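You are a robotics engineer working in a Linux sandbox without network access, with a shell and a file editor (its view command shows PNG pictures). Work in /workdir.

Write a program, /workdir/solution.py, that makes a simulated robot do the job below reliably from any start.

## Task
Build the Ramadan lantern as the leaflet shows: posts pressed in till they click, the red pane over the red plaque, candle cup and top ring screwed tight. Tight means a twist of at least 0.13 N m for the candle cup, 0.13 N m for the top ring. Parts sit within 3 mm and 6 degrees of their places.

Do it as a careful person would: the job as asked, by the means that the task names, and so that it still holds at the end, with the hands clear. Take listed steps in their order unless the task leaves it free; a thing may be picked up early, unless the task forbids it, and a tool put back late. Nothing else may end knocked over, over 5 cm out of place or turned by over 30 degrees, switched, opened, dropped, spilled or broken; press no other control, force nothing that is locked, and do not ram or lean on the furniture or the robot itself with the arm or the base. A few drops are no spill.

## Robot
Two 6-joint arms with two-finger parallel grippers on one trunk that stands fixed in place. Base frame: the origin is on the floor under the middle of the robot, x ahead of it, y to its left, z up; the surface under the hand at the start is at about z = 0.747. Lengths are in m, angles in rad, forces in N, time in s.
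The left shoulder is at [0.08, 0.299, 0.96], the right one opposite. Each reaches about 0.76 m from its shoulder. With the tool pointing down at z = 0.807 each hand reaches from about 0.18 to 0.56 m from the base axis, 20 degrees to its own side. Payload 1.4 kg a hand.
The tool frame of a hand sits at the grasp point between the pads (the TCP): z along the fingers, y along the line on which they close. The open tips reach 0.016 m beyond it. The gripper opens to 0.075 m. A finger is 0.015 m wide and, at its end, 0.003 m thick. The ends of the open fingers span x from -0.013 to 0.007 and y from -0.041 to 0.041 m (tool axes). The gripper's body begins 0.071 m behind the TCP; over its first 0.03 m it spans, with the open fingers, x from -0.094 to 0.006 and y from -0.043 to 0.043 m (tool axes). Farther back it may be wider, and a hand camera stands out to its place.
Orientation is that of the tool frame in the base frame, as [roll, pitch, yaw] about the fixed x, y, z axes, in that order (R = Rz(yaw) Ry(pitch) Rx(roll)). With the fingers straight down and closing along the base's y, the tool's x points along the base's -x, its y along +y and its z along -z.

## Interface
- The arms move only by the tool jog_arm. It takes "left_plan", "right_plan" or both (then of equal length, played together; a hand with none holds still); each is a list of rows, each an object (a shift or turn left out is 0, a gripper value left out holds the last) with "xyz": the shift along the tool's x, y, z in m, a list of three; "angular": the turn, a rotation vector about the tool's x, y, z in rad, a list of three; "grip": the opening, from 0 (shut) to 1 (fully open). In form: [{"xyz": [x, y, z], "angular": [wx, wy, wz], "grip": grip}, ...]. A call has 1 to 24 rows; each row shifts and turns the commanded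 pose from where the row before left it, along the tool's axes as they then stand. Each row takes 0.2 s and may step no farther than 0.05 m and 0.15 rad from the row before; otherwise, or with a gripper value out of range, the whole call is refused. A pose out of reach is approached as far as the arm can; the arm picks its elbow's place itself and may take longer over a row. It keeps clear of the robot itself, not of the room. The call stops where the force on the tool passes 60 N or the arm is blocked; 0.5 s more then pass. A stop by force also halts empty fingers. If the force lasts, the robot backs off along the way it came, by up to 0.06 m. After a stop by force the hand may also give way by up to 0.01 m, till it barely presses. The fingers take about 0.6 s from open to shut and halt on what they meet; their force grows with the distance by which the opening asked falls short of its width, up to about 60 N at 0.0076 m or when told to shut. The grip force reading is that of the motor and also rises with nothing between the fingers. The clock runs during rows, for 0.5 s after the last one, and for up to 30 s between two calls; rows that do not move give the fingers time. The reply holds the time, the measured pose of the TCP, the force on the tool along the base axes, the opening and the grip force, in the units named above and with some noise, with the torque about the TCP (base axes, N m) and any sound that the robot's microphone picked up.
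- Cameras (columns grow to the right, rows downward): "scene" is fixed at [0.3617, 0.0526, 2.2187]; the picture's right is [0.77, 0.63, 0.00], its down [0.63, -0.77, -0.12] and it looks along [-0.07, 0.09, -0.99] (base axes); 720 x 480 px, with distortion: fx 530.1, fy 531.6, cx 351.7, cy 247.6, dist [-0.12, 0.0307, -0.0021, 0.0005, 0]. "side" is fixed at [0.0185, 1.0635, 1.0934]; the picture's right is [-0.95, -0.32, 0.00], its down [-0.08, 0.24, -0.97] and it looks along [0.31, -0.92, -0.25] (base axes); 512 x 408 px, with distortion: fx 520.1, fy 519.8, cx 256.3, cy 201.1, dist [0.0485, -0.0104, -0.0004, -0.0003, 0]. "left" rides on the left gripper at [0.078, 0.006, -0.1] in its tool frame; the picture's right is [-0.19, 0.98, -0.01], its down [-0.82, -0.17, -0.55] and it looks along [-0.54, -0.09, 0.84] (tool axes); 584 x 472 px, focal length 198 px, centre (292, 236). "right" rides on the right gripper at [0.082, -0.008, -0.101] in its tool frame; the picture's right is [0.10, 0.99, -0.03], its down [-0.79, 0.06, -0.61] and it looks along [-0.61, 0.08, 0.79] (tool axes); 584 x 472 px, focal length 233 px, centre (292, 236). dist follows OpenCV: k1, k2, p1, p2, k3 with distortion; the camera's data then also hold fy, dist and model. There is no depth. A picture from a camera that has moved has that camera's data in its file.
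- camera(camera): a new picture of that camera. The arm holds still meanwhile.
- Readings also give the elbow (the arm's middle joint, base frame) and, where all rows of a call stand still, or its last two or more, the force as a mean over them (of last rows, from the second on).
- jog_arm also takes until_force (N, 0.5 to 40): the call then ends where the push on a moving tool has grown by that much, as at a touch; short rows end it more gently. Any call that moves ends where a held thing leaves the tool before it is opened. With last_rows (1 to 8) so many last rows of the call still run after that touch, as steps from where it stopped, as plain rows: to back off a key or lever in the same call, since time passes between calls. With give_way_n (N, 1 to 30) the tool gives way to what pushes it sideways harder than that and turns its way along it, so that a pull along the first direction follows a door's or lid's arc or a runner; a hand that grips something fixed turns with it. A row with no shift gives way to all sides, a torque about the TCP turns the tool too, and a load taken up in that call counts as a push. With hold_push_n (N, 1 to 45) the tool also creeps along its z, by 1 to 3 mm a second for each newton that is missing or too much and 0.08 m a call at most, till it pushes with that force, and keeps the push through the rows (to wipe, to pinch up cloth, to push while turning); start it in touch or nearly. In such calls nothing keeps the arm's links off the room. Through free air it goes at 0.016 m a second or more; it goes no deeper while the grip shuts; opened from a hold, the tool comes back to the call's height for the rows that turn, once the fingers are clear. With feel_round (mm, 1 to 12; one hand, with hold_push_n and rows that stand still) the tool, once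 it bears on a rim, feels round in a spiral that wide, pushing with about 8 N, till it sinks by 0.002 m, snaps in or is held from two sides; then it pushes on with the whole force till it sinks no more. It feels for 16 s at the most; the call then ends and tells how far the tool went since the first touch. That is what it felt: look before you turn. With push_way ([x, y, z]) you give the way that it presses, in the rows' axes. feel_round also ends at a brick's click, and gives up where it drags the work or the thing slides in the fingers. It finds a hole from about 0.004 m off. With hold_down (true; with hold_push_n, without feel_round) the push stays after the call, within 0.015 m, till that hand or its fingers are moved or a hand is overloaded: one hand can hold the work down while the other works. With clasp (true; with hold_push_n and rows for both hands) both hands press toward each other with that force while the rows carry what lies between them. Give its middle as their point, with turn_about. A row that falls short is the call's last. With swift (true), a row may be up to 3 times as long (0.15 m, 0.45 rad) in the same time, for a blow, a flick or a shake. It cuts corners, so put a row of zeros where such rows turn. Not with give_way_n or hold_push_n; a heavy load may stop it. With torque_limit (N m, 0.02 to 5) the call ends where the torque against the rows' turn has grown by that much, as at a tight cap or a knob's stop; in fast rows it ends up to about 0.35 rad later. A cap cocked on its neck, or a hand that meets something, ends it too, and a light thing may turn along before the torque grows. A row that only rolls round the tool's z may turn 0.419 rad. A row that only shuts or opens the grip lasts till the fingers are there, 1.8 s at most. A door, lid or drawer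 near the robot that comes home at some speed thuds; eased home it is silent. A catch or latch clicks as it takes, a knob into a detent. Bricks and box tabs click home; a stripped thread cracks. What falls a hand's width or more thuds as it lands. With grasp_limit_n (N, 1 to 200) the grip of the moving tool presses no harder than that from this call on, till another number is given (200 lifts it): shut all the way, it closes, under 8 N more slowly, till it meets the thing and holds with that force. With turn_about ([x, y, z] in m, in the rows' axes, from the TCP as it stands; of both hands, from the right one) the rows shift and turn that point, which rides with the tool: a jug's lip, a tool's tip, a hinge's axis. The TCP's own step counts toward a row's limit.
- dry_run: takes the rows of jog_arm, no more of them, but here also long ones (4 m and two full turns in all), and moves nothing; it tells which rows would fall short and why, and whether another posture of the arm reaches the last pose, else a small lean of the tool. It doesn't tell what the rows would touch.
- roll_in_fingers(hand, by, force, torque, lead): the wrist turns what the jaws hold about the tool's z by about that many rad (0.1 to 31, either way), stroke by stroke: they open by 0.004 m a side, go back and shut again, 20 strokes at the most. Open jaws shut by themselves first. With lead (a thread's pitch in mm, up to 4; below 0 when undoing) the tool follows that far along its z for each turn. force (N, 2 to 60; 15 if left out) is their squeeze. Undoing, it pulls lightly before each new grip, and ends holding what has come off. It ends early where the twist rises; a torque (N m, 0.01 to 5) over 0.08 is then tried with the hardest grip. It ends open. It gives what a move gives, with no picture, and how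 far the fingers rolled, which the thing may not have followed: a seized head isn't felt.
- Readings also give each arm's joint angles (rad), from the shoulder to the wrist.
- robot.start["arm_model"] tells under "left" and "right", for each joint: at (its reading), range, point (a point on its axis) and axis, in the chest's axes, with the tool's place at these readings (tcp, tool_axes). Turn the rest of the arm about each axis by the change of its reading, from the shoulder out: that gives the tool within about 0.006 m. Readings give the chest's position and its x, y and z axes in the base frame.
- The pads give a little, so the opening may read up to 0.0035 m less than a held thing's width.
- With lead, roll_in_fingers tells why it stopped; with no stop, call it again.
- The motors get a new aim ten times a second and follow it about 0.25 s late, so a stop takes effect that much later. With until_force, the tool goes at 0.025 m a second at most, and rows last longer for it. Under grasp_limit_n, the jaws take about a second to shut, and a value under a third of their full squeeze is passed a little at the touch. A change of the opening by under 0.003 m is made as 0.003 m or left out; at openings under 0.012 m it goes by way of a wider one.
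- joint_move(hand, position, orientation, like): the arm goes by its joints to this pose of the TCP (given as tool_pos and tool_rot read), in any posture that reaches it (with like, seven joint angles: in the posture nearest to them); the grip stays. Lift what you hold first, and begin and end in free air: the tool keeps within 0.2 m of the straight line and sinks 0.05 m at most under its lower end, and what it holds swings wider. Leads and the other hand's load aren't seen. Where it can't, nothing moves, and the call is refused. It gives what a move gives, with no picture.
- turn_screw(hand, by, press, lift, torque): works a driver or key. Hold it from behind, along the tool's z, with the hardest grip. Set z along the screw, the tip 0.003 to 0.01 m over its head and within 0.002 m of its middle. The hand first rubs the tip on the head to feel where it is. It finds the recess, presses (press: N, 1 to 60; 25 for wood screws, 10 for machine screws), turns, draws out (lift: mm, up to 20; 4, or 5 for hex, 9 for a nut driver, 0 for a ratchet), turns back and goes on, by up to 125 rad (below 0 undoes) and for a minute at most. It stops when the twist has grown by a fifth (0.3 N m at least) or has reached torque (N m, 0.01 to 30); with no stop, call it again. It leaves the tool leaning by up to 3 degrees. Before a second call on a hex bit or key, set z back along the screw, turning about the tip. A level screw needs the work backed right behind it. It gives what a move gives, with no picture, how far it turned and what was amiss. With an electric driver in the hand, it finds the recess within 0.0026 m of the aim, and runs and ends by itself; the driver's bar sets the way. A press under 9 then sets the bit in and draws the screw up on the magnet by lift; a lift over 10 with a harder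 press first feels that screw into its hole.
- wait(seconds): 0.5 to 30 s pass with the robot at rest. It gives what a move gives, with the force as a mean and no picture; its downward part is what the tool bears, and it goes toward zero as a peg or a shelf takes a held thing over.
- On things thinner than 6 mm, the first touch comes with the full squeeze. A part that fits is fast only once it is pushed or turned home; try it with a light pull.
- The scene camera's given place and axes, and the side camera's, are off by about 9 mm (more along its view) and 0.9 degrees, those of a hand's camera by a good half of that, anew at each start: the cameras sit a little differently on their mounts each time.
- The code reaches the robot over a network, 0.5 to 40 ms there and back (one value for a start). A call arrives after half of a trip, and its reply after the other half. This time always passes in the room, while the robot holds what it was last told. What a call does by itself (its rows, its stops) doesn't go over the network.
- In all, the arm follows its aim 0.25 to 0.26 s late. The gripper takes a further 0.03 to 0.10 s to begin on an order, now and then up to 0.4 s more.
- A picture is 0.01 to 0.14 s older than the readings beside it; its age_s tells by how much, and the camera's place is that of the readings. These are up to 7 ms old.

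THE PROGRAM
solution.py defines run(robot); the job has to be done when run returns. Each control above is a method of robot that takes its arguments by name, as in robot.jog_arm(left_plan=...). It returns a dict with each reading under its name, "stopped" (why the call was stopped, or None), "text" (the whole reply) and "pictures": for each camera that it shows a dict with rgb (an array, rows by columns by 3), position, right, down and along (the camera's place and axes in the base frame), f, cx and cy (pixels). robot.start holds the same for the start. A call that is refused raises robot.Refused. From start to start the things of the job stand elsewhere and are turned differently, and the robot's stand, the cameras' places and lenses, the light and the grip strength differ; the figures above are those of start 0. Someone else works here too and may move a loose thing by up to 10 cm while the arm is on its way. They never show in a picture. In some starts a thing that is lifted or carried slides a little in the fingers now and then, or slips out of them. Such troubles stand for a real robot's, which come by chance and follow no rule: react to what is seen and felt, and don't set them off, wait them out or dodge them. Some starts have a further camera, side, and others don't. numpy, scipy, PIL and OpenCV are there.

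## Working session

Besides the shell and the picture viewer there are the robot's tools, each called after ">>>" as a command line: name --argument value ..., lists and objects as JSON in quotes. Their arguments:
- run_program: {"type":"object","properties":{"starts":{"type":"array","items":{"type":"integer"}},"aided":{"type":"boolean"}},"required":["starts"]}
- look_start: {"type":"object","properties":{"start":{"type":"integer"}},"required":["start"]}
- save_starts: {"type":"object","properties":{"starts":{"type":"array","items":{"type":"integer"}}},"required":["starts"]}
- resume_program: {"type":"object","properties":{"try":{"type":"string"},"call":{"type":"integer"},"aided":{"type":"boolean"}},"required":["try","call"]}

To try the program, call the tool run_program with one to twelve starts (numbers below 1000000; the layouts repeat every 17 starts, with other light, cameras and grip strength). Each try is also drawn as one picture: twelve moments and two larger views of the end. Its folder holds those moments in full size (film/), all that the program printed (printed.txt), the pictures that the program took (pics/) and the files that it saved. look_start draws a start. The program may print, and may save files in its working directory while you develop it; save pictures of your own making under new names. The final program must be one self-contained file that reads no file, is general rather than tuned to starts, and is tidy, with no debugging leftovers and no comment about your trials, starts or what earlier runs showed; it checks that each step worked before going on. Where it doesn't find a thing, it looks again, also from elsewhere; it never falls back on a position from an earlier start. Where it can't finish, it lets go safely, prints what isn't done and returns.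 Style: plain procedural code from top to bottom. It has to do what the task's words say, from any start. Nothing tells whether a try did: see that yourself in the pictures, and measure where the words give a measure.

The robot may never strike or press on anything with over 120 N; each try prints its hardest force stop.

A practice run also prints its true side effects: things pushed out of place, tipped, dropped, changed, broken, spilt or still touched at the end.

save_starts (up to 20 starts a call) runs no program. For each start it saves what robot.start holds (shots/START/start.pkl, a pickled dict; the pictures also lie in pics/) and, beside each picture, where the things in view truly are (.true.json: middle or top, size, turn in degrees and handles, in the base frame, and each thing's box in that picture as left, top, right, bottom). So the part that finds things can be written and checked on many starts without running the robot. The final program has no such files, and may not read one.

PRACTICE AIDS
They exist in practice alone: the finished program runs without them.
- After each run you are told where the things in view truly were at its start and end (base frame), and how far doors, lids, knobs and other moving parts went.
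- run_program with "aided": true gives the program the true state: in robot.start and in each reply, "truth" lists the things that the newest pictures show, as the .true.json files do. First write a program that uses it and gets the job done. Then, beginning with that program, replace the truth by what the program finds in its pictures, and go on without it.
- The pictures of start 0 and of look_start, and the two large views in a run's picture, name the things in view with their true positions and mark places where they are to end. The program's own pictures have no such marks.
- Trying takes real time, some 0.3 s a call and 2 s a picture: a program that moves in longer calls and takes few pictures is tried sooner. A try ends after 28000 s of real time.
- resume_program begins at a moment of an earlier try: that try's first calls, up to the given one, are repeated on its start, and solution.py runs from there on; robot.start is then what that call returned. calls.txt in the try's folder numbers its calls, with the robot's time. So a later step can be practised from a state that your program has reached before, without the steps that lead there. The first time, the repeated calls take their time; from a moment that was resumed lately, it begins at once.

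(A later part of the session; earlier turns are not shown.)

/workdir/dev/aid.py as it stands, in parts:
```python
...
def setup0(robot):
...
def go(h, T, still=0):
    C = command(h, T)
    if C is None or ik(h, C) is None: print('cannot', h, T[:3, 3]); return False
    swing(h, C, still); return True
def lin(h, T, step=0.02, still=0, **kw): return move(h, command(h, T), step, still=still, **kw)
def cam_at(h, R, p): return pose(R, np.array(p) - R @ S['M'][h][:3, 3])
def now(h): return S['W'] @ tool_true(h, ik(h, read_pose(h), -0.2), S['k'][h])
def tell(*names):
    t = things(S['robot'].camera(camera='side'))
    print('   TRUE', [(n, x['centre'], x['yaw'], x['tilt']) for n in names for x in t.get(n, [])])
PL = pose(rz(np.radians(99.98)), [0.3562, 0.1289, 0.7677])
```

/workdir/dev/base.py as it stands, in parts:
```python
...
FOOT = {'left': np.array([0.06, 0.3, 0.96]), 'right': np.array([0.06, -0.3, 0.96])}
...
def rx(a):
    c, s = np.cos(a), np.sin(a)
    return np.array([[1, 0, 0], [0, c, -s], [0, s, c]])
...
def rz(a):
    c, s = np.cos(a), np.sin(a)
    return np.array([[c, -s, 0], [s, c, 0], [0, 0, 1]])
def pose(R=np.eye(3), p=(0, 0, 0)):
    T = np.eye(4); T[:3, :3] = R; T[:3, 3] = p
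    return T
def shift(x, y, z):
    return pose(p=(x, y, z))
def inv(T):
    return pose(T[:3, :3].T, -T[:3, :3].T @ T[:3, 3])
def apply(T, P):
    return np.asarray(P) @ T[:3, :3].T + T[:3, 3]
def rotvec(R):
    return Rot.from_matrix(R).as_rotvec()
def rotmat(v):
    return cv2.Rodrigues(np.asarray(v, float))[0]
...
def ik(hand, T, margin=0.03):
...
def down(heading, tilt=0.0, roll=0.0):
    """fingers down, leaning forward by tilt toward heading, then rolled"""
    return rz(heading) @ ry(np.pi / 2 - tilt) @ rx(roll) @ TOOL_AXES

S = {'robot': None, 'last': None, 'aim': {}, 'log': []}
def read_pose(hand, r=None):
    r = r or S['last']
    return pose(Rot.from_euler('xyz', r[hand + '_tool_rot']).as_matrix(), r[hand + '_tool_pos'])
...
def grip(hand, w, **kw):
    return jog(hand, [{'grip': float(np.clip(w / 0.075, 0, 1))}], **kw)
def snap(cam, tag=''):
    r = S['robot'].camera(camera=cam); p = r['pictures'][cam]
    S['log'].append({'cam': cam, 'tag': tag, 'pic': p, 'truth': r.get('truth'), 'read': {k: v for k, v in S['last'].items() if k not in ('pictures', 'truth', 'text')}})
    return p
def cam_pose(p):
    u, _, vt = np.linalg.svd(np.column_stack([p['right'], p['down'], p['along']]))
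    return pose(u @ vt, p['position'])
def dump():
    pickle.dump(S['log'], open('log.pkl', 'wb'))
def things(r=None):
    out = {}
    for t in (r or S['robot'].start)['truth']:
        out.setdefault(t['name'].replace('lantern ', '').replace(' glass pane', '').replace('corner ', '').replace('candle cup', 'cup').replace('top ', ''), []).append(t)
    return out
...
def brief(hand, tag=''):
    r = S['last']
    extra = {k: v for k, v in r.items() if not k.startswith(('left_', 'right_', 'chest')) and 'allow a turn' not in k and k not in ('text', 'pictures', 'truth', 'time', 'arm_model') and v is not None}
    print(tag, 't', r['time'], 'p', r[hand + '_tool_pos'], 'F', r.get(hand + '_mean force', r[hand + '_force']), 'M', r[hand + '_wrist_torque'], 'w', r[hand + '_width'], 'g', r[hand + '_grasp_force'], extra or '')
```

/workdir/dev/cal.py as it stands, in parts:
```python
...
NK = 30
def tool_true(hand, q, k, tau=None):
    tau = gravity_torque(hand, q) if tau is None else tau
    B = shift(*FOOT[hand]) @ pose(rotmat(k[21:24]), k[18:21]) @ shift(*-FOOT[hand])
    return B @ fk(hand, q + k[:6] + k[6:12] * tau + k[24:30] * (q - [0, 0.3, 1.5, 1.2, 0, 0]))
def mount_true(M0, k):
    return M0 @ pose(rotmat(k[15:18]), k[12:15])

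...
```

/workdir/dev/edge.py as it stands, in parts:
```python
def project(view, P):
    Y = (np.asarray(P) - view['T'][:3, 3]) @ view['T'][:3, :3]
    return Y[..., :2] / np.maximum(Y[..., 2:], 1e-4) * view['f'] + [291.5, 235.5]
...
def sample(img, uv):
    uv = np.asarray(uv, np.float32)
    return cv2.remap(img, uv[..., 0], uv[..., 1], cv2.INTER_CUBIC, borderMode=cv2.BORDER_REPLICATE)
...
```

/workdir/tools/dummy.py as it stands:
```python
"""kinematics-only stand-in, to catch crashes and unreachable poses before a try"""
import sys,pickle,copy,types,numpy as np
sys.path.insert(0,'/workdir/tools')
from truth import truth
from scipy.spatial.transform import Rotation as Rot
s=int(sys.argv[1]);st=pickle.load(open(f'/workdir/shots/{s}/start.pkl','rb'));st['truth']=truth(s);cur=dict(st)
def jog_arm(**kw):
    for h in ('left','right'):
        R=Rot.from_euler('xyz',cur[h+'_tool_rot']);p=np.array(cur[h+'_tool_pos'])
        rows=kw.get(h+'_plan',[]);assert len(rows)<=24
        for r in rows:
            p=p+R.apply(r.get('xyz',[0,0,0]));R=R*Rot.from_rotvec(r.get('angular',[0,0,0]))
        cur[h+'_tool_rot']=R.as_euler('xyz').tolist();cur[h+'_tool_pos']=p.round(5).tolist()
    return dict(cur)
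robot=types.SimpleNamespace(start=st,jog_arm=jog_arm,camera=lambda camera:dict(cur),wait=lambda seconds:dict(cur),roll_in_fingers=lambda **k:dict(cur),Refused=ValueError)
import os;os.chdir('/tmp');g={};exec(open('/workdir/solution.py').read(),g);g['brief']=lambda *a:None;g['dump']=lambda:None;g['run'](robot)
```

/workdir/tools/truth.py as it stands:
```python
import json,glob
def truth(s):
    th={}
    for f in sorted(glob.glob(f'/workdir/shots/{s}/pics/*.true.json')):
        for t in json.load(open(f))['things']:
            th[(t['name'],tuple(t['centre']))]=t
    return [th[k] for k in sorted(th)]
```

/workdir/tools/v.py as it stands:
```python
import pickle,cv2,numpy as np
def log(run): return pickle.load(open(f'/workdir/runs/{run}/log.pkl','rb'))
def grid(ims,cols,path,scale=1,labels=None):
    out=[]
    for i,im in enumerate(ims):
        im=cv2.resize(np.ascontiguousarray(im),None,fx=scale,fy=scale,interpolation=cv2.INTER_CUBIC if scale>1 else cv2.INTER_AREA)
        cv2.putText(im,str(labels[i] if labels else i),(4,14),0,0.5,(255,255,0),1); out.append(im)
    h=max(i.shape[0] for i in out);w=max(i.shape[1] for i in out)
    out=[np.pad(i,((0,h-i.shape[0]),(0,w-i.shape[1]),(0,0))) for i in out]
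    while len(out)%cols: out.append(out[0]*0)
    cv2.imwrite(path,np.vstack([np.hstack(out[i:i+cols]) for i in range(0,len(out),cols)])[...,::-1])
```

>>> run_program --starts '[0]' --aided true

```text
start 0: the program ran to its end; ended at 378 s after 74 calls; force stops 0; side effects: the hand isn't clear of fn plinth; picture: runs/008_start0/film.png
truly, at the start (base frame, m): lantern plinth middle [0.357, 0.129, 0.761], turned 100.0 degrees; lantern candle middle [0.394, -0.147, 0.788], turned -9.0 degrees; red glass pane middle [0.232, -0.193, 0.809], turned -107.0 degrees; blue glass pane middle [0.422, -0.215, 0.809], turned 86.0 degrees; yellow glass pane middle [0.331, -0.239, 0.809], turned 83.0 degrees; green glass pane middle [0.309, -0.222, 0.809], turned -100.0 degrees; lantern roof middle [0.287, -0.075, 0.8], turned 28.0 degrees; candle cup middle [0.265, 0.347, 0.773], turned -63.0 degrees; corner post middle [0.239, 0.555, 0.816], turned -89.0 degrees; corner post middle [0.242, 0.469, 0.815], turned -99.0 degrees; corner post middle [0.292, 0.574, 0.815], turned 98.0 degrees; corner post middle [0.328, 0.484, 0.815], turned 78.0 degrees; top ring middle [0.4, 0.588, 0.76], turned 19.0 degrees; post board middle [0.345, 0.463, 0.758], turned -89.0 degrees; pane board middle [0.355, -0.173, 0.762], turned -97.0 degrees; lantern leaflet middle [0.604, 0.169, 0.88], turned -89.0 degrees
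truly, at the end (base frame, m): lantern plinth middle [0.36, 0.127, 0.761], turned 99.0 degrees; lantern candle middle [0.394, -0.147, 0.788], turned -9.0 degrees; red glass pane middle [0.232, -0.193, 0.809], turned -107.0 degrees; blue glass pane middle [0.422, -0.215, 0.809], turned 86.0 degrees; yellow glass pane middle [0.331, -0.239, 0.809], turned 83.0 degrees; green glass pane middle [0.309, -0.222, 0.809], turned -100.0 degrees; lantern roof middle [0.287, -0.075, 0.8], turned 28.0 degrees; candle cup middle [0.359, 0.126, 0.785], turned 12.0 degrees; corner post middle [0.239, 0.555, 0.816], turned -89.0 degrees; corner post middle [0.242, 0.469, 0.815], turned -99.0 degrees; corner post middle [0.292, 0.574, 0.815], turned 98.0 degrees; corner post middle [0.328, 0.484, 0.815], turned 78.0 degrees; top ring middle [0.4, 0.588, 0.76], turned 19.0 degrees; lantern leaflet middle [0.604, 0.169, 0.88], turned -89.0 degrees; pane board middle [0.355, -0.173, 0.762], turned -97.0 degrees; post board middle [0.345, 0.463, 0.758], turned -89.0 degrees
 -0.02, -0.04] w 0.0292 g 60.3 
[ 0.00035206 -0.00040862  0.02821408]
over t 82.6 p [0.3544, 0.1221, 0.809] F [0.19, -0.05, 0.52] M [-0.01, 0.06, 0.0] w 0.0292 g 60.0 
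touch t 83.8 p [0.3543, 0.1222, 0.8076] F [0.5, -0.3, 0.4] M [0.0, 0.01, -0.01] w 0.0292 g 59.7 {'stopped': "stopped in row 3 (left hand): the force on the tool changed by as much as was asked; the commanded pose now lies on the row's line, as far along as the tool got", 'stopped in row 3 (left hand)': "the force on the tool changed by as much as was asked; the commanded pose now lies on the row's line, as far along as the tool got"}
[0.00010161 0.00056038 0.01248145]
feel t 101.9 p [0.3557, 0.1202, 0.7966] F [0.37, 1.09, 6.53] M [0.33, 0.19, -0.02] w 0.0291 g 60.0 {'the left tool went since the first touch': [-0.0001, 0.0001, -0.0005]}
[ 0.00119604 -0.00104451  0.00171161]
   TRUE [('cup', [0.356, 0.129, 0.786], -90.0, 0), ('plinth', [0.356, 0.129, 0.761], 99.0, 0)]
roll t 120.3 p [0.3555, 0.1199, 0.7982] F [-0.12, 0.19, 0.25] M [-0.05, 0.0, -0.06] w 0.0687 g 0.1 {'stopped': 'the twist at the wrist rose to the torque asked for', 'fingers rolled': 0.122, 'strokes': 2}
[ 0.00149153 -0.00120216  0.00326833]
   TRUE [('cup', [0.355, 0.129, 0.786], -97.0, 0), ('plinth', [0.356, 0.129, 0.761], 100.0, 0)]
roll t 136.2 p [0.3541, 0.1195, 0.798] F [-0.18, -0.14, -0.47] M [0.01, 0.01, 0.03] w 0.0457 g 0.0 {'stopped': 'the twist at the wrist rose to the torque asked for', 'fingers rolled': 0.454, 'strokes': 2}
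[ 0.00045869 -0.00088567  0.00334966]
   TRUE [('cup', [0.355, 0.129, 0.786], -124.0, 0), ('plinth', [0.356, 0.129, 0.761], 99.0, 0)]
roll t 221.1 p [0.3552, 0.1186, 0.8] F [1.02, -0.58, -0.28] M [-0.03, -0.01, 0.02] w 0.075 g 0.1 {'fingers rolled': 1.361, 'strokes': 5}
[ 0.00326289 -0.00082022  0.00367087]
   TRUE [('cup', [0.356, 0.128, 0.786], 160.0, 0), ('plinth', [0.357, 0.128, 0.761], 99.0, 0)]
roll t 290.1 p [0.3567, 0.1187, 0.7964] F [-0.44, 0.55, -0.1] M [0.03, 0.01, 0.0] w 0.075 g 0.0 {'fingers rolled': 0.244, 'strokes': 2}
[ 0.00465853 -0.00085698 -0.00026619]
   TRUE [('cup', [0.357, 0.127, 0.786], 145.0, 0), ('plinth', [0.358, 0.127, 0.761], 100.0, 0)]
roll t 377.9 p [0.3554, 0.1184, 0.7929] F [0.83, -0.14, -0.17] M [-0.01, 0.01, 0.01] w 0.075 g 0.1 {'stopped': 'the twist at the wrist rose to the torque asked for', 'fingers rolled': 2.321, 'strokes': 5}
[ 0.00200576 -0.00153524 -0.00169118]
   TRUE [('cup', [0.359, 0.126, 0.785], 12.0, 0), ('plinth', [0.36, 0.127, 0.761], 99.0, 0)]
```

```bash
cd /workdir; python3 - <<'E'
import sys; sys.path.insert(0,'/workdir/tools')
from v import *
L=log('008_start0')
ii=[i for i,e in enumerate(L) if e['tag'] in('post','cup')]
grid([L[i]['pic']['rgb'][:220,160:440] for i in ii],4,'/workdir/view/a.png',1.45,ii)
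E
```

```text
(no output)
```

View /workdir/view/a.png

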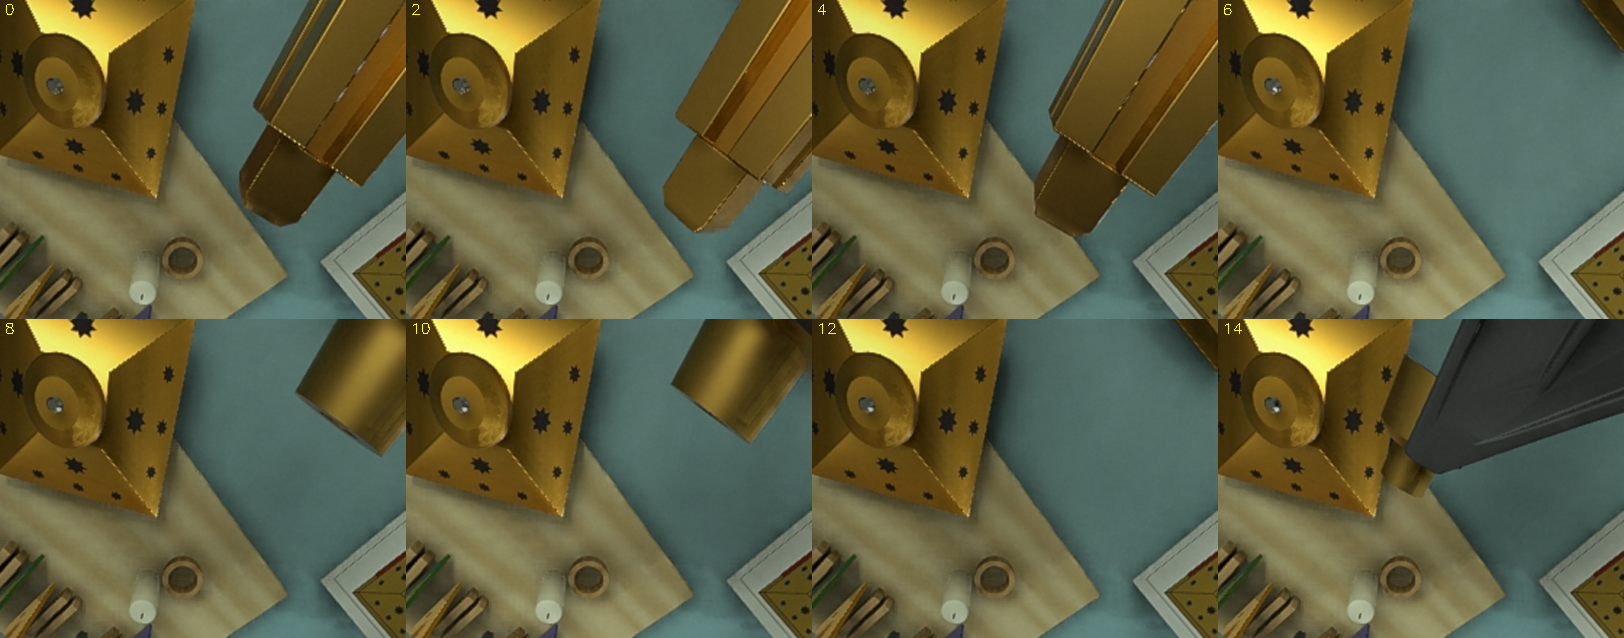

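```bash
cd /workdir; sed -n 50,58p runs/008_start0/calls.txt; cat > dev/x5.py <<'E'
def run(robot):
    th = setup0(robot); h = 'left'
    np.set_printoptions(precision=2, suppress=True)
    held = shift(0.00035, 0, 0.0282)
    def at(hd, dz): return pose(down(hd), PL[:3, 3] + [0, 0, dz]) @ inv(held)
    def rep(tag):
        r = S['last']; print(tag, r['time'], ((now(h) @ held)[:3, 3] - PL[:3, 3]) * 1000, r.get(h + '_mean force'), r[h + '_wrist_torque'], r[h + '_width'], [(k, v) for k, v in r.items() if 'sound' in k or 'heard' in k])
    lin(h, at(1.0, 0.014), still=3); rep('over')
    for dz in (10, 8, 6, 4, 3, 2, 1, 0, -1, -2, -3, -3, -3, -2, -1, 0, 1, 2):
        lin(h, at(1.0, dz / 1000), still=4); rep(dz)
    tell('cup', 'plinth')
    z = 0.002
    for s in range(6):
        for hd in (0.0, -1.0, -2.0):
            z = max(z - 0.00024, -0.001)
            lin(h, at(hd, z), still=3); rep('s%d %.1f' % (s, hd))
        tell('cup', 'plinth')
        grip(h, 0.045); lin(h, at(-2.0, z + 0.001)); lin(h, at(1.0, z + 0.001), still=3); grip(h, 0.0); rep('regrip')
    grip(h, 0.045); snap(h); dump()
E
cat dev/base.py dev/cal.py dev/aid.py dev/x5.py > solution.py
```

```text
50 73.6 s jog_arm
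51 76.6 s jog_arm
52 78.5 s jog_arm
53 80.3 s jog_arm
54 82.6 s jog_arm
55 82.6 s camera
56 83.8 s jog_arm
57 101.9 s jog_arm
58 102.0 s camera
```

>>> resume_program --try "008_start0" --call 54 --aided true

```text
start 0: the program ran to its end; ended at 227 s after 76 calls; force stops 0; side effects: the hand isn't clear of fn plinth; picture: runs/009_start0/film.png
truly, at the start (base frame, m): lantern plinth middle [0.357, 0.129, 0.761], turned 100.0 degrees; lantern candle middle [0.394, -0.147, 0.788], turned -9.0 degrees; red glass pane middle [0.232, -0.193, 0.809], turned -107.0 degrees; blue glass pane middle [0.422, -0.215, 0.809], turned 86.0 degrees; yellow glass pane middle [0.331, -0.239, 0.809], turned 83.0 degrees; green glass pane middle [0.309, -0.222, 0.809], turned -100.0 degrees; lantern roof middle [0.287, -0.075, 0.8], turned 28.0 degrees; candle cup middle [0.265, 0.347, 0.773], turned -63.0 degrees; corner post middle [0.239, 0.555, 0.816], turned -89.0 degrees; corner post middle [0.242, 0.469, 0.815], turned -99.0 degrees; corner post middle [0.292, 0.574, 0.815], turned 98.0 degrees; corner post middle [0.328, 0.484, 0.815], turned 78.0 degrees; top ring middle [0.4, 0.588, 0.76], turned 19.0 degrees; post board middle [0.345, 0.463, 0.758], turned -89.0 degrees; pane board middle [0.355, -0.173, 0.762], turned -97.0 degrees; lantern leaflet middle [0.604, 0.169, 0.88], turned -89.0 degrees
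truly, at the end (base frame, m): lantern plinth middle [0.357, 0.129, 0.761], turned 100.0 degrees; lantern candle middle [0.394, -0.147, 0.788], turned -9.0 degrees; red glass pane middle [0.232, -0.193, 0.809], turned -107.0 degrees; blue glass pane middle [0.422, -0.215, 0.809], turned 86.0 degrees; yellow glass pane middle [0.331, -0.239, 0.809], turned 83.0 degrees; green glass pane middle [0.309, -0.222, 0.809], turned -100.0 degrees; lantern roof middle [0.287, -0.075, 0.8], turned 28.0 degrees; candle cup middle [0.26, 0.32, 0.762], turned 122.0 degrees; corner post middle [0.239, 0.555, 0.816], turned -89.0 degrees; corner post middle [0.242, 0.469, 0.815], turned -99.0 degrees; corner post middle [0.292, 0.575, 0.815], turned 98.0 degrees; corner post middle [0.328, 0.484, 0.815], turned 78.0 degrees; top ring middle [0.4, 0.588, 0.76], turned 19.0 degrees; lantern leaflet middle [0.604, 0.169, 0.88], turned -89.0 degrees; pane board middle [0.355, -0.173, 0.762], turned -97.0 degrees; post board middle [0.345, 0.463, 0.758], turned -89.0 degrees
100.0, 0)]
s0 0.0 117.1 [-2.4   0.81  5.98] [-0.76, 0.91, 8.94] [0.09, 0.0, -0.01] 0.0292 []
s0 -1.0 120.1 [-0.47  2.46  6.15] [1.73, -1.27, 9.65] [0.0, 0.02, 0.02] 0.0292 []
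s0 -2.0 123.0 [3.73 1.   6.01] [0.36, -2.23, 12.58] [0.01, 0.14, 0.01] 0.0292 []
   TRUE [('cup', [0.36, 0.131, 0.79], -178.0, 1), ('plinth', [0.357, 0.129, 0.761], 100.0, 0)]
regrip 132.7 [-0.11  0.72  1.81] [0.02, -0.05, -0.79] [-0.01, 0.02, 0.0] 0.0 []
s1 0.0 135.7 [ 0.1  -0.04  0.69] [0.42, 0.34, -0.3] [0.01, 0.01, 0.02] 0.0 []
s1 -1.0 138.6 [-0.53 -0.06  0.7 ] [3.07, -1.92, -0.85] [0.0, 0.04, 0.01] 0.0 []
s1 -2.0 141.5 [-0.57  0.61 -0.05] [2.68, -1.85, -1.13] [0.04, 0.02, 0.02] 0.0 []
   TRUE [('cup', [0.26, 0.32, 0.762], 122.0, 90), ('plinth', [0.357, 0.129, 0.761], 100.0, 0)]
regrip 151.3 [0.51 0.41 1.49] [-1.5, 0.2, 0.74] [0.0, 0.02, -0.03] 0.0 []
s2 0.0 154.2 [0.48 0.19 0.18] [-2.58, 1.29, 0.62] [-0.02, 0.01, 0.01] 0.0 []
s2 -1.0 157.2 [-0.57  0.73 -1.15] [0.67, 0.09, -0.53] [-0.01, 0.01, -0.01] 0.0 []
s2 -2.0 160.1 [-0.1   0.26 -0.95] [2.31, -1.91, -0.82] [0.02, 0.01, 0.02] 0.0 []
   TRUE [('cup', [0.26, 0.32, 0.762], 122.0, 90), ('plinth', [0.357, 0.129, 0.761], 100.0, 0)]
regrip 169.8 [0.08 0.05 0.34] [-0.28, -0.34, -0.48] [0.01, 0.02, 0.01] 0.0 []
s3 0.0 172.7 [ 0.62  0.26 -1.31] [0.45, -0.32, 0.14] [0.0, -0.06, 0.02] 0.0 []
s3 -1.0 175.7 [-0.14  0.46 -1.65] [-1.38, 1.35, -0.6] [0.02, 0.0, 0.01] 0.0 []
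s3 -2.0 178.6 [ 0.12  0.42 -1.66] [0.62, -0.3, -1.02] [0.02, 0.01, 0.01] 0.0 []
   TRUE [('cup', [0.26, 0.32, 0.762], 122.0, 90), ('plinth', [0.357, 0.129, 0.761], 100.0, 0)]
regrip 188.2 [-0.34  0.56 -0.96] [1.62, -1.12, -0.19] [0.01, 0.01, 0.03] 0.0 []
s4 0.0 191.1 [-0.13  0.85 -1.98] [-0.6, 0.54, 0.52] [-0.01, -0.04, -0.01] 0.0 []
s4 -1.0 194.0 [-0.32  0.35 -2.06] [-0.59, 0.44, -0.37] [-0.01, 0.04, 0.04] 0.0 []
s4 -2.0 197.0 [-0.47  0.53 -1.48] [2.22, -1.6, -1.14] [-0.02, -0.01, 0.01] 0.0 []
   TRUE [('cup', [0.26, 0.32, 0.762], 122.0, 90), ('plinth', [0.357, 0.129, 0.761], 100.0, 0)]
regrip 206.7 [ 0.13  0.19 -0.26] [-0.67, -0.1, -0.37] [0.0, -0.05, 0.0] 0.0 []
s5 0.0 209.7 [ 1.17  0.1  -0.8 ] [-2.17, 0.97, 0.66] [0.0, -0.01, 0.03] 0.0 []
s5 -1.0 212.6 [-0.66  0.02 -1.43] [1.85, -1.16, -0.65] [0.0, 0.02, 0.03] 0.0 []
s5 -2.0 215.5 [-0.02  0.19  0.07] [0.28, -0.36, -0.02] [-0.01, -0.02, 0.02] 0.0 []
   TRUE [('cup', [0.26, 0.32, 0.762], 122.0, 90), ('plinth', [0.357, 0.129, 0.761], 100.0, 0)]
regrip 225.2 [-0.3   0.96  0.78] [-1.78, 0.09, -0.34] [0.0, -0.02, 0.0] 0.0 []
```

```bash
cd /workdir; head -21 runs/009_start0/printed.txt
```

```text
over 86.4 [-0.7   0.84 12.29] [2.23, -0.94, -1.55] [0.0, 0.01, -0.01] 0.0292 []
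10 88.0 [-0.25  0.15 10.04] [0.12, -0.02, 0.5] [-0.04, 0.03, -0.04] 0.0292 []
8 89.5 [-0.34  0.35  8.04] [-0.07, 0.29, 0.66] [-0.02, 0.01, -0.03] 0.0292 []
6 91.0 [-0.15  0.42  6.83] [0.11, 0.01, 3.51] [0.07, -0.03, 0.01] 0.0292 []
4 92.6 [-0.26  0.2   6.44] [0.06, 0.29, 6.27] [0.14, 0.0, -0.01] 0.0292 []
3 94.1 [-0.48 -0.05  5.93] [0.51, 0.19, 9.05] [0.13, 0.01, 0.0] 0.0292 []
2 95.7 [-0.73 -0.26  5.62] [-1.51, 1.39, 10.42] [0.13, -0.03, 0.0] 0.0292 []
1 97.2 [-0.75 -0.38  5.62] [-0.77, 1.47, 11.43] [0.16, 0.04, 0.01] 0.0292 []
0 98.7 [-0.95 -0.74  5.41] [1.84, 1.56, 15.58] [0.19, 0.03, 0.01] 0.0292 []
-1 100.3 [-0.97 -0.92  5.11] [-1.05, 3.67, 17.25] [0.22, 0.02, -0.05] 0.0292 []
-2 101.8 [-1.17 -0.9   4.9 ] [1.56, 2.74, 20.72] [0.26, 0.06, 0.01] 0.0292 []
-3 103.3 [-1.25 -0.77  4.62] [-1.2, 4.37, 22.63] [0.26, 0.01, -0.03] 0.0292 []
-3 104.9 [-1.35 -0.87  4.62] [-0.71, 3.69, 22.38] [0.26, 0.1, -0.01] 0.0292 []
-3 106.4 [-1.38 -1.02  4.61] [-0.87, 3.79, 22.3] [0.32, 0.03, -0.01] 0.0292 []
-2 108.0 [-1.38 -1.22  4.81] [-0.79, 3.63, 20.08] [0.3, 0.04, 0.0] 0.0292 []
-1 109.5 [-1.25 -1.52  5.1 ] [-0.53, 3.72, 17.31] [0.19, 0.09, -0.03] 0.0292 []
0 111.1 [-1.16 -1.43  5.4 ] [2.0, 2.04, 15.35] [0.2, 0.07, 0.01] 0.0292 []
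1 112.6 [-1.02 -1.66  5.6 ] [-1.84, 3.06, 12.15] [0.16, 0.11, -0.03] 0.0292 []
2 114.1 [-0.99 -1.5   5.88] [1.16, 0.88, 10.25] [0.11, 0.01, -0.03] 0.0292 []
   TRUE [('cup', [0.354, 0.126, 0.79], -6.0, 1), ('plinth', [0.357, 0.129, 0.761], 100.0, 0)]
s0 0.0 117.1 [-2.4   0.81  5.98] [-0.76, 0.91, 8.94] [0.09, 0.0, -0.01] 0.0292 []
```

```bash
cd /workdir; cat > dev/x5.py <<'E'
def run(robot):
    th = setup0(robot); h = 'left'
    np.set_printoptions(precision=1, suppress=True)
    held = shift(0.0018, 0, 0.0282)
    def at(hd, dz): return pose(down(hd), PL[:3, 3] + [0, 0, dz]) @ inv(held)
    def rep(tag):
        r = S['last']; print(tag, ((now(h) @ held)[:3, 3] - PL[:3, 3]) * 1000, '%.1f' % np.degrees(rotvec((inv(S['aim'][h]) @ read_pose(h))[:3, :3])[2]), r.get(h + '_mean force'), r[h + '_wrist_torque'][2], [(k, v) for k, v in r.items() if 'sound' in k or 'heard' in k], end='')
    z = 0.001
    for s in range(6):
        for hd in (0.0, -1.0, -2.0)[s == 0:]:
            z = max(z - 0.00024, -0.002)
            lin(h, at(hd, z), still=3); rep('s%d %.1f' % (s, hd)); tell('cup', 'plinth')
        lin(h, at(-2.0, z + 0.002)); grip(h, 0.045); lin(h, at(1.0, z + 0.002), still=3); grip(h, 0.0)
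    grip(h, 0.045); snap(h); dump()
E
cat dev/base.py dev/cal.py dev/aid.py dev/x5.py > solution.py
```

```text
(no output)
```

>>> resume_program --try "008_start0" --call 57 --aided true

```text
start 0: the program ran to its end; ended at 210 s after 66 calls; force stops 0; side effects: the hand isn't clear of fn cup; picture: runs/010_start0/film.png
truly, at the start (base frame, m): lantern plinth middle [0.357, 0.129, 0.761], turned 100.0 degrees; lantern candle middle [0.394, -0.147, 0.788], turned -9.0 degrees; red glass pane middle [0.232, -0.193, 0.809], turned -107.0 degrees; blue glass pane middle [0.422, -0.215, 0.809], turned 86.0 degrees; yellow glass pane middle [0.331, -0.239, 0.809], turned 83.0 degrees; green glass pane middle [0.309, -0.222, 0.809], turned -100.0 degrees; lantern roof middle [0.287, -0.075, 0.8], turned 28.0 degrees; candle cup middle [0.265, 0.347, 0.773], turned -63.0 degrees; corner post middle [0.239, 0.555, 0.816], turned -89.0 degrees; corner post middle [0.242, 0.469, 0.815], turned -99.0 degrees; corner post middle [0.292, 0.574, 0.815], turned 98.0 degrees; corner post middle [0.328, 0.484, 0.815], turned 78.0 degrees; top ring middle [0.4, 0.588, 0.76], turned 19.0 degrees; post board middle [0.345, 0.463, 0.758], turned -89.0 degrees; pane board middle [0.355, -0.173, 0.762], turned -97.0 degrees; lantern leaflet middle [0.604, 0.169, 0.88], turned -89.0 degrees
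truly, at the end (base frame, m): lantern plinth middle [0.36, 0.127, 0.761], turned 97.0 degrees; lantern candle middle [0.394, -0.147, 0.788], turned -9.0 degrees; red glass pane middle [0.232, -0.193, 0.809], turned -107.0 degrees; blue glass pane middle [0.422, -0.215, 0.809], turned 86.0 degrees; yellow glass pane middle [0.331, -0.239, 0.809], turned 83.0 degrees; green glass pane middle [0.309, -0.222, 0.809], turned -100.0 degrees; lantern roof middle [0.287, -0.075, 0.8], turned 28.0 degrees; candle cup middle [0.359, 0.126, 0.784], turned 46.0 degrees; corner post middle [0.239, 0.555, 0.816], turned -89.0 degrees; corner post middle [0.242, 0.469, 0.815], turned -99.0 degrees; corner post middle [0.292, 0.574, 0.815], turned 98.0 degrees; corner post middle [0.328, 0.484, 0.815], turned 78.0 degrees; top ring middle [0.4, 0.588, 0.76], turned 19.0 degrees; lantern leaflet middle [0.604, 0.169, 0.88], turned -89.0 degrees; pane board middle [0.355, -0.173, 0.762], turned -97.0 degrees; post board middle [0.345, 0.463, 0.758], turned -89.0 degrees
 [('cup', [0.356, 0.129, 0.786], -117.0, 0), ('plinth', [0.356, 0.129, 0.761], 99.0, 0)]
s0 -2.0 [0.2 0.5 1. ] -0.9 [-0.21, -2.2, 14.55] 0.04 []   TRUE [('cup', [0.356, 0.129, 0.786], -174.0, 0), ('plinth', [0.356, 0.129, 0.761], 99.0, 0)]
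s1 0.0 [-0.8 -2.5 -2.7] -0.9 [-0.28, 0.25, 4.39] 0.06 []   TRUE [('cup', [0.357, 0.127, 0.786], 130.0, 0), ('plinth', [0.358, 0.127, 0.761], 98.0, 0)]
s1 -1.0 [ 0.1 -1.  -2.9] -0.4 [2.87, -1.57, 5.43] 0.06 []   TRUE [('cup', [0.357, 0.127, 0.786], 72.0, 0), ('plinth', [0.358, 0.127, 0.761], 98.0, 0)]
s1 -2.0 [ 1.6 -0.8 -2.7] -0.1 [3.43, -2.68, 5.67] 0.01 []   TRUE [('cup', [0.357, 0.127, 0.786], 14.0, 1), ('plinth', [0.358, 0.127, 0.762], 98.0, 0)]
s2 0.0 [ 1.5 -3.1 -3.5] -0.6 [-0.99, 0.1, 3.61] 0.03 []   TRUE [('cup', [0.358, 0.126, 0.786], -42.0, 0), ('plinth', [0.359, 0.126, 0.761], 98.0, 0)]
s2 -1.0 [ 1.8 -3.2 -3.8] -0.1 [-0.53, 0.57, 2.72] 0.05 []   TRUE [('cup', [0.358, 0.126, 0.785], -100.0, 0), ('plinth', [0.359, 0.126, 0.761], 97.0, 0)]
s2 -2.0 [ 2.6 -2.1 -2.5] 0.4 [3.87, -3.24, 5.8] 0.04 []   TRUE [('cup', [0.358, 0.126, 0.786], -158.0, 1), ('plinth', [0.359, 0.126, 0.762], 98.0, 1)]
s3 0.0 [ 2.1 -3.  -3.9] -0.3 [-2.08, 0.05, 3.99] 0.01 []   TRUE [('cup', [0.358, 0.126, 0.785], 146.0, 0), ('plinth', [0.359, 0.126, 0.761], 97.0, 0)]
s3 -1.0 [ 2.4 -3.3 -4. ] 0.1 [3.18, -2.78, 3.25] 0.04 []   TRUE [('cup', [0.358, 0.126, 0.785], 88.0, 0), ('plinth', [0.359, 0.126, 0.761], 97.0, 0)]
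s3 -2.0 [ 2.8 -2.9 -3.5] 0.3 [0.28, 0.71, 4.15] 0.04 []   TRUE [('cup', [0.358, 0.126, 0.785], 31.0, 1), ('plinth', [0.359, 0.126, 0.762], 97.0, 1)]
s4 0.0 [ 2.6 -3.2 -4.8] -0.3 [-0.96, 0.33, 1.28] 0.05 []   TRUE [('cup', [0.358, 0.126, 0.785], -25.0, 0), ('plinth', [0.359, 0.126, 0.762], 97.0, 0)]
s4 -1.0 [ 2.6 -3.9 -5.5] 0.3 [-0.73, 0.24, 2.0] 0.02 []   TRUE [('cup', [0.358, 0.126, 0.784], -83.0, 0), ('plinth', [0.359, 0.126, 0.761], 97.0, 0)]
s4 -2.0 [ 2.9 -2.2 -4.6] 0.8 [0.87, -0.67, 4.11] 0.01 []   TRUE [('cup', [0.358, 0.127, 0.785], -141.0, 1), ('plinth', [0.359, 0.127, 0.762], 98.0, 1)]
s5 0.0 [ 2.1 -2.8 -3.6] 0.4 [-1.94, 0.19, 2.13] 0.0 []   TRUE [('cup', [0.359, 0.126, 0.784], 162.0, 1), ('plinth', [0.359, 0.126, 0.762], 97.0, 0)]
s5 -1.0 [ 3.  -2.6 -4. ] 0.5 [3.54, -2.51, 3.09] 0.06 []   TRUE [('cup', [0.359, 0.126, 0.784], 104.0, 0), ('plinth', [0.359, 0.126, 0.761], 96.0, 0)]
s5 -2.0 [ 3.4 -2.2 -3.3] 0.9 [2.27, -1.77, 4.22] 0.02 []   TRUE [('cup', [0.358, 0.126, 0.784], 46.0, 1), ('plinth', [0.359, 0.127, 0.762], 96.0, 1)]
```

```bash
cd /workdir; tail -4 runs/010_start0/calls.txt; cat > dev/x5.py <<'E'
def run(robot):
    th = setup0(robot); h = 'left'
    np.set_printoptions(precision=1, suppress=True)
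    held = shift(0.0018, 0, 0.0282); C = np.array([0.3587, 0.1262, 0.7677])
    def at(hd, dz): return pose(down(hd), C + [0, 0, dz]) @ inv(held)
    def rep(tag):
        r = S['last']; print(tag, '%.1f' % np.degrees(rotvec((inv(S['aim'][h]) @ read_pose(h))[:3, :3])[2]), r.get(h + '_mean force'), r[h + '_wrist_torque'][2], [(k, v) for k, v in r.items() if not k.startswith(('left', 'right', 'chest', 't', 'pic', 'stopped'))] or '', end='')
    for s in range(5):
        lin(h, at(1.0, 0), still=3); grip(h, 0.0); lin(h, at(1.0, -0.0025))
        for hd in (0.0, -1.0, -2.0):
            lin(h, at(hd, -0.0025), still=3); rep('s%d %.1f' % (s, hd)); tell('cup', 'plinth')
        lin(h, at(-2.0, 0)); grip(h, 0.045)
    lin(h, at(0, 0), still=3); grip(h, 0.0); lin(h, at(0, 0.03), still=4); brief(h, 'lifted'); tell('cup', 'plinth')
    C = C + [-0.01, -0.07, 0]; lin(h, at(-0.7, 0.03), still=4); brief(h, 'lifted'); lin(h, at(-0.7, 0), 0.005, still=4); grip(h, 0.06); lin(h, at(-0.7, 0.15), still=3); snap(h); tell('cup', 'plinth')
    dump()
E
cat dev/base.py dev/cal.py dev/aid.py dev/x5.py > solution.py
```

```text
120 207.4 s jog_arm
121 208.8 s jog_arm
122 209.8 s jog_arm
123 209.8 s camera
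```

>>> resume_program --try "010_start0" --call 122 --aided true

```text
start 0: the program ran to its end; ended at 317 s after 69 calls; force stops 0; side effects: none; picture: runs/011_start0/film.png
truly, at the start (base frame, m): lantern plinth middle [0.357, 0.129, 0.761], turned 100.0 degrees; lantern candle middle [0.394, -0.147, 0.788], turned -9.0 degrees; red glass pane middle [0.232, -0.193, 0.809], turned -107.0 degrees; blue glass pane middle [0.422, -0.215, 0.809], turned 86.0 degrees; yellow glass pane middle [0.331, -0.239, 0.809], turned 83.0 degrees; green glass pane middle [0.309, -0.222, 0.809], turned -100.0 degrees; lantern roof middle [0.287, -0.075, 0.8], turned 28.0 degrees; candle cup middle [0.265, 0.347, 0.773], turned -63.0 degrees; corner post middle [0.239, 0.555, 0.816], turned -89.0 degrees; corner post middle [0.242, 0.469, 0.815], turned -99.0 degrees; corner post middle [0.292, 0.574, 0.815], turned 98.0 degrees; corner post middle [0.328, 0.484, 0.815], turned 78.0 degrees; top ring middle [0.4, 0.588, 0.76], turned 19.0 degrees; post board middle [0.345, 0.463, 0.758], turned -89.0 degrees; pane board middle [0.355, -0.173, 0.762], turned -97.0 degrees; lantern leaflet middle [0.604, 0.169, 0.88], turned -89.0 degrees
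truly, at the end (base frame, m): lantern plinth middle [0.348, 0.057, 0.761], turned -139.0 degrees; lantern candle middle [0.394, -0.147, 0.788], turned -9.0 degrees; red glass pane middle [0.232, -0.193, 0.809], turned -107.0 degrees; blue glass pane middle [0.422, -0.215, 0.809], turned 86.0 degrees; yellow glass pane middle [0.331, -0.239, 0.809], turned 83.0 degrees; green glass pane middle [0.309, -0.222, 0.809], turned -100.0 degrees; lantern roof middle [0.287, -0.075, 0.8], turned 28.0 degrees; candle cup middle [0.348, 0.056, 0.782], turned -63.0 degrees; corner post middle [0.239, 0.555, 0.816], turned -89.0 degrees; corner post middle [0.242, 0.469, 0.815], turned -99.0 degrees; corner post middle [0.292, 0.574, 0.815], turned 98.0 degrees; corner post middle [0.328, 0.484, 0.815], turned 78.0 degrees; top ring middle [0.4, 0.588, 0.76], turned 19.0 degrees; pane board middle [0.355, -0.173, 0.762], turned -97.0 degrees; lantern leaflet middle [0.604, 0.169, 0.88], turned -89.0 degrees
s0 0.0 -0.6 [-1.91, 0.68, 1.54] 0.08    TRUE [('cup', [0.358, 0.126, 0.784], -10.0, 0), ('plinth', [0.358, 0.126, 0.761], 95.0, 0)]
s0 -1.0 -0.3 [1.04, -0.72, 4.21] 0.06    TRUE [('cup', [0.358, 0.126, 0.783], -68.0, 0), ('plinth', [0.358, 0.126, 0.761], 95.0, 0)]
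s0 -2.0 0.3 [3.35, -3.07, 5.62] -0.04    TRUE [('cup', [0.358, 0.126, 0.783], -126.0, 0), ('plinth', [0.358, 0.126, 0.761], 95.0, 0)]
s1 0.0 -0.4 [-2.77, 0.9, 1.46] 0.05    TRUE [('cup', [0.357, 0.126, 0.783], 177.0, 0), ('plinth', [0.358, 0.126, 0.761], 95.0, 0)]
s1 -1.0 -0.2 [-2.28, 0.47, 1.86] 0.03    TRUE [('cup', [0.357, 0.126, 0.783], 120.0, 0), ('plinth', [0.358, 0.126, 0.761], 94.0, 0)]
s1 -2.0 0.0 [1.23, -3.61, 3.42] 0.05    TRUE [('cup', [0.357, 0.126, 0.783], 62.0, 0), ('plinth', [0.358, 0.126, 0.761], 94.0, 0)]
s2 0.0 -0.2 [-1.68, 0.21, 2.82] 0.02    TRUE [('cup', [0.357, 0.125, 0.783], 6.0, 0), ('plinth', [0.358, 0.125, 0.761], 94.0, 0)]
s2 -1.0 -0.2 [-1.18, -2.17, 4.0] 0.05    TRUE [('cup', [0.356, 0.126, 0.783], -52.0, 0), ('plinth', [0.357, 0.126, 0.761], 93.0, 0)]
s2 -2.0 -0.2 [2.19, -0.43, 3.45] 0.01    TRUE [('cup', [0.36, 0.13, 0.782], -108.0, 0), ('plinth', [0.36, 0.13, 0.761], 89.0, 0)]
s3 0.0 0.4 [-3.5, 1.8, 2.03] 0.04    TRUE [('cup', [0.36, 0.131, 0.782], -165.0, 0), ('plinth', [0.361, 0.131, 0.761], 88.0, 0)]
s3 -1.0 -1.7 [4.93, -1.62, 5.65] 0.37    TRUE [('cup', [0.362, 0.126, 0.782], 148.0, 0), ('plinth', [0.362, 0.126, 0.761], 72.0, 0)]
s3 -2.0 -0.8 [0.3, -0.6, 3.34] 0.19    TRUE [('cup', [0.357, 0.129, 0.782], 107.0, 0), ('plinth', [0.358, 0.128, 0.761], 31.0, 0)]
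s4 0.0 -0.1 [-3.65, 1.9, 1.16] 0.12    TRUE [('cup', [0.358, 0.13, 0.782], 60.0, 0), ('plinth', [0.358, 0.13, 0.761], -16.0, 0)]
s4 -1.0 -1.0 [2.27, -0.71, 2.06] 0.3    TRUE [('cup', [0.358, 0.13, 0.782], 20.0, 0), ('plinth', [0.357, 0.13, 0.761], -55.0, 0)]
s4 -2.0 -0.1 [3.07, -2.03, 1.79] 0.21    TRUE [('cup', [0.359, 0.13, 0.782], -22.0, 0), ('plinth', [0.358, 0.13, 0.761], -98.0, 0)]
lifted t 308.3 p [0.3618, 0.1216, 0.8257] F [0.53, -0.3, -6.21] M [-0.04, -0.04, 0.01] w 0.0287 g 60.3 
   TRUE [('cup', [0.362, 0.127, 0.808], -23.0, 1), ('plinth', [0.361, 0.127, 0.786], -99.0, 1)]
lifted t 310.9 p [0.3474, 0.0469, 0.8275] F [-1.37, 0.8, -4.05] M [-0.02, -0.04, 0.0] w 0.0287 g 60.2 
   TRUE [('cup', [0.348, 0.056, 0.782], -63.0, 0), ('plinth', [0.348, 0.057, 0.761], -139.0, 0)]
```

```bash
cd /workdir; cat > tools/old.py <<'E'
import sys; sys.path.insert(0,'/workdir/tools')
from v import *
from truth import truth
for f in ('base','cal','edge','aid'): exec(open(f'/workdir/dev/{f}.py').read())
np.set_printoptions(precision=2,suppress=True,linewidth=190)
c=pickle.load(open('/workdir/view/cal0.pkl','rb'))
S['k'] = {'left': c['x'][:NK], 'right': c['x'][NK:]}
S['W'] = shift(0.3562, 0.1289, 0.7677) @ inv(pose(rotmat([0.00066, 0.01187, 0]), [0.34409, 0.13146, 0.76581]))
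S['M'] = {h: mount_true(c['M0'][h], S['k'][h]) for h in FOOT}
V=[{**v,'T':S['W']@v['T']} for v in c['views']]
def views(run):
    out=[]
    for e in log(run):
        h=e['cam']
        T=S['W']@tool_true(h,ik(h,cam_pose(e['pic'])@inv(c['M0'][h]),-0.2),S['k'][h])
        out.append({'rgb':e['pic']['rgb'],'f':e['pic']['f'],'T':T@S['M'][h],'tool':T,'tag':e['tag'],'hand':h,'read':e['read']})
    return out
th=things({'truth':truth(0)})
def tool_of(v,h): return S['W']@tool_true(h,ik(h,read_pose(h,v['read']),-0.2),S['k'][h])
def rect(v,T,x0,x1,y0,y1,res,s=0.94,step=5):
    """picture on the plane z=0 of frame T, in nominal mm, with a grid"""
    X,Y=np.meshgrid(np.arange(x0,x1,1/res),np.arange(y1,y0,-1/res))
    im=sample(v['rgb'],project(v,apply(T,np.stack([X,Y,X*0],-1)*s/1000)))
    im=(255*(im/255.)**0.7).astype(np.uint8)
    for x in range(int(np.ceil(x0/step))*step,x1,step):
        for y in range(int(np.ceil(y0/step))*step,y1,step):
            cv2.circle(im,(int((x-x0)*res),int((y1-y)*res)),1,(255,0,0) if x==0 or y==0 else (0,0,255) if x%(2*step)==0 and y%(2*step)==0 else (255,255,255),-1)
    return im
def facing(v,p):
    d=v['T'][:3,3]-p;a=np.arctan2(d[1],d[0]);return pose(rz(a+np.pi/2)@rx(np.pi/2),p)
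E
cat > dev/x6.py <<'E'
def run(robot):
    th = setup0(robot)
    go('left', pose(down(0), [0.3, 0.3, 0.98]))
    h = 'right'; ro = np.array(th['roof'][0]['centre']); G = pose(down(0.49), [ro[0], ro[1], 0.828])
    go(h, pose(down(-0.6), [0.3, -0.45, 0.98]))
    h = 'left'
    for p in ([0.27, 0.14, 0.92], [0.27, 0.14, 0.83], [0.28, 0.05, 0.83], [0.28, 0.01, 0.835], [0.28, 0.04, 0.81], [0.27, 0.14, 0.83], [0.27, 0.14, 0.95]):
        go(h, cam_at(h, down(-0.55, 0.75), p), 2); snap(h, 'roofside')
    go(h, pose(down(0), [0.3, 0.3, 0.98]))
    p = th['ring'][0]; G = pose(down(np.radians(19 + 90)), [*p['centre'][:2], 0.772])
    grip(h, 0.05)
    for hd in (-0.8, 0.3, 1.2, 1.9): go(h, pose(down(hd), [0.37, 0.55, 0.92]), 2); snap(h, 'ring')
    go(h, pose(down(np.radians(19 - 90)), [0.39, 0.58, 0.92]), 2)
    G = pose(down(np.radians(19 - 90)), [0.402, 0.582, 0.777]); lin(h, shift(0, 0, 0.07) @ G, still=2); snap(h, 'ring'); lin(h, shift(0, 0, 0.03) @ G, still=2); snap(h, 'ring'); brief(h)
    lin(h, G, 0.005, still=2); snap(h, 'ring'); brief(h); grip(h, 0); brief(h); snap(h, 'ring'); lin(h, shift(0, 0, 0.15) @ G); go(h, pose(down(0), [0.3, 0.3, 0.98]))
    go('right', pose(down(0.3), [0.3, -0.2, 0.98])); go('right', cam_at('right', down(-0.9), [0.33, -0.03, 1.04]), 2)
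    go(h, pose(down(-0.9, 1.2), [0.37, 0.22, 1.0]))
    for hd, tilt, roll, p in [(-1.3, 1.5, 0, [0.35, -0.04, 0.96]), (-1.3, 1.5, -1.5, [0.35, -0.045, 0.94]), (-1.3, 1.5, -0.8, [0.35, -0.045, 0.94]), (-1.3, 1.5, 0, [0.35, -0.05, 0.93]), (-1.3, 1.5, -1.57, [0.37, -0.04, 0.88]), (-1.3, 1.5, 0, [0.37, -0.04, 0.89])]:
        if go(h, pose(down(hd, tilt, roll), p) @ shift(0, 0, -0.015), 3): snap('right', 'show'); snap('left', 'showL')
    dump()
E
cat dev/base.py dev/cal.py dev/aid.py dev/x6.py > solution.py;  python3 tools/dummy.py 0 | grep cannot
```

```text
cannot left [ 0.36599757 -0.02558283  0.88106106]
```

>>> run_program --starts '[0]' --aided true

```text
start 0: the program ran to its end; ended at 65 s after 56 calls; force stops 0; side effects: fn ring is still touched; picture: runs/012_start0/film.png
truly, at the start (base frame, m): lantern plinth middle [0.357, 0.129, 0.761], turned 100.0 degrees; lantern candle middle [0.394, -0.147, 0.788], turned -9.0 degrees; red glass pane middle [0.232, -0.193, 0.809], turned -107.0 degrees; blue glass pane middle [0.422, -0.215, 0.809], turned 86.0 degrees; yellow glass pane middle [0.331, -0.239, 0.809], turned 83.0 degrees; green glass pane middle [0.309, -0.222, 0.809], turned -100.0 degrees; lantern roof middle [0.287, -0.075, 0.8], turned 28.0 degrees; candle cup middle [0.265, 0.347, 0.773], turned -63.0 degrees; corner post middle [0.239, 0.555, 0.816], turned -89.0 degrees; corner post middle [0.242, 0.469, 0.815], turned -99.0 degrees; corner post middle [0.292, 0.574, 0.815], turned 98.0 degrees; corner post middle [0.328, 0.484, 0.815], turned 78.0 degrees; top ring middle [0.4, 0.588, 0.76], turned 19.0 degrees; post board middle [0.345, 0.463, 0.758], turned -89.0 degrees; pane board middle [0.355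, -0.173, 0.762], turned -97.0 degrees; lantern leaflet middle [0.604, 0.169, 0.88], turned -89.0 degrees
truly, at the end (base frame, m): lantern plinth middle [0.357, 0.129, 0.761], turned 100.0 degrees; lantern candle middle [0.394, -0.147, 0.788], turned -9.0 degrees; red glass pane middle [0.232, -0.193, 0.809], turned -107.0 degrees; blue glass pane middle [0.422, -0.215, 0.809], turned 86.0 degrees; yellow glass pane middle [0.331, -0.239, 0.809], turned 83.0 degrees; green glass pane middle [0.309, -0.222, 0.809], turned -100.0 degrees; lantern roof middle [0.287, -0.075, 0.8], turned 28.0 degrees; candle cup middle [0.265, 0.347, 0.773], turned -63.0 degrees; corner post middle [0.239, 0.555, 0.816], turned -89.0 degrees; corner post middle [0.242, 0.469, 0.815], turned -99.0 degrees; corner post middle [0.292, 0.574, 0.815], turned 98.0 degrees; corner post middle [0.328, 0.484, 0.815], turned 78.0 degrees; top ring middle [0.367, -0.04, 0.878], turned 13.0 degrees; pane board middle [0.355, -0.173, 0.762], turned -97.0 degrees; lantern leaflet middle [0.604, 0.169, 0.88], turned -89.0 degrees
 t 36.7 p [0.4038, 0.5897, 0.8097] F [-0.43, -0.16, 1.65] M [-0.03, -0.01, -0.01] w 0.05 g 0.1 
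 t 39.1 p [0.4037, 0.5897, 0.7796] F [0.12, -0.08, 1.4] M [0.02, 0.02, 0.01] w 0.05 g 0.0 
 t 40.6 p [0.4037, 0.5899, 0.7795] F [1.49, 1.06, 2.22] M [-0.03, 0.03, -0.01] w 0.0304 g 59.8 
cannot left [ 0.36599757 -0.02558283  0.88106106]
```

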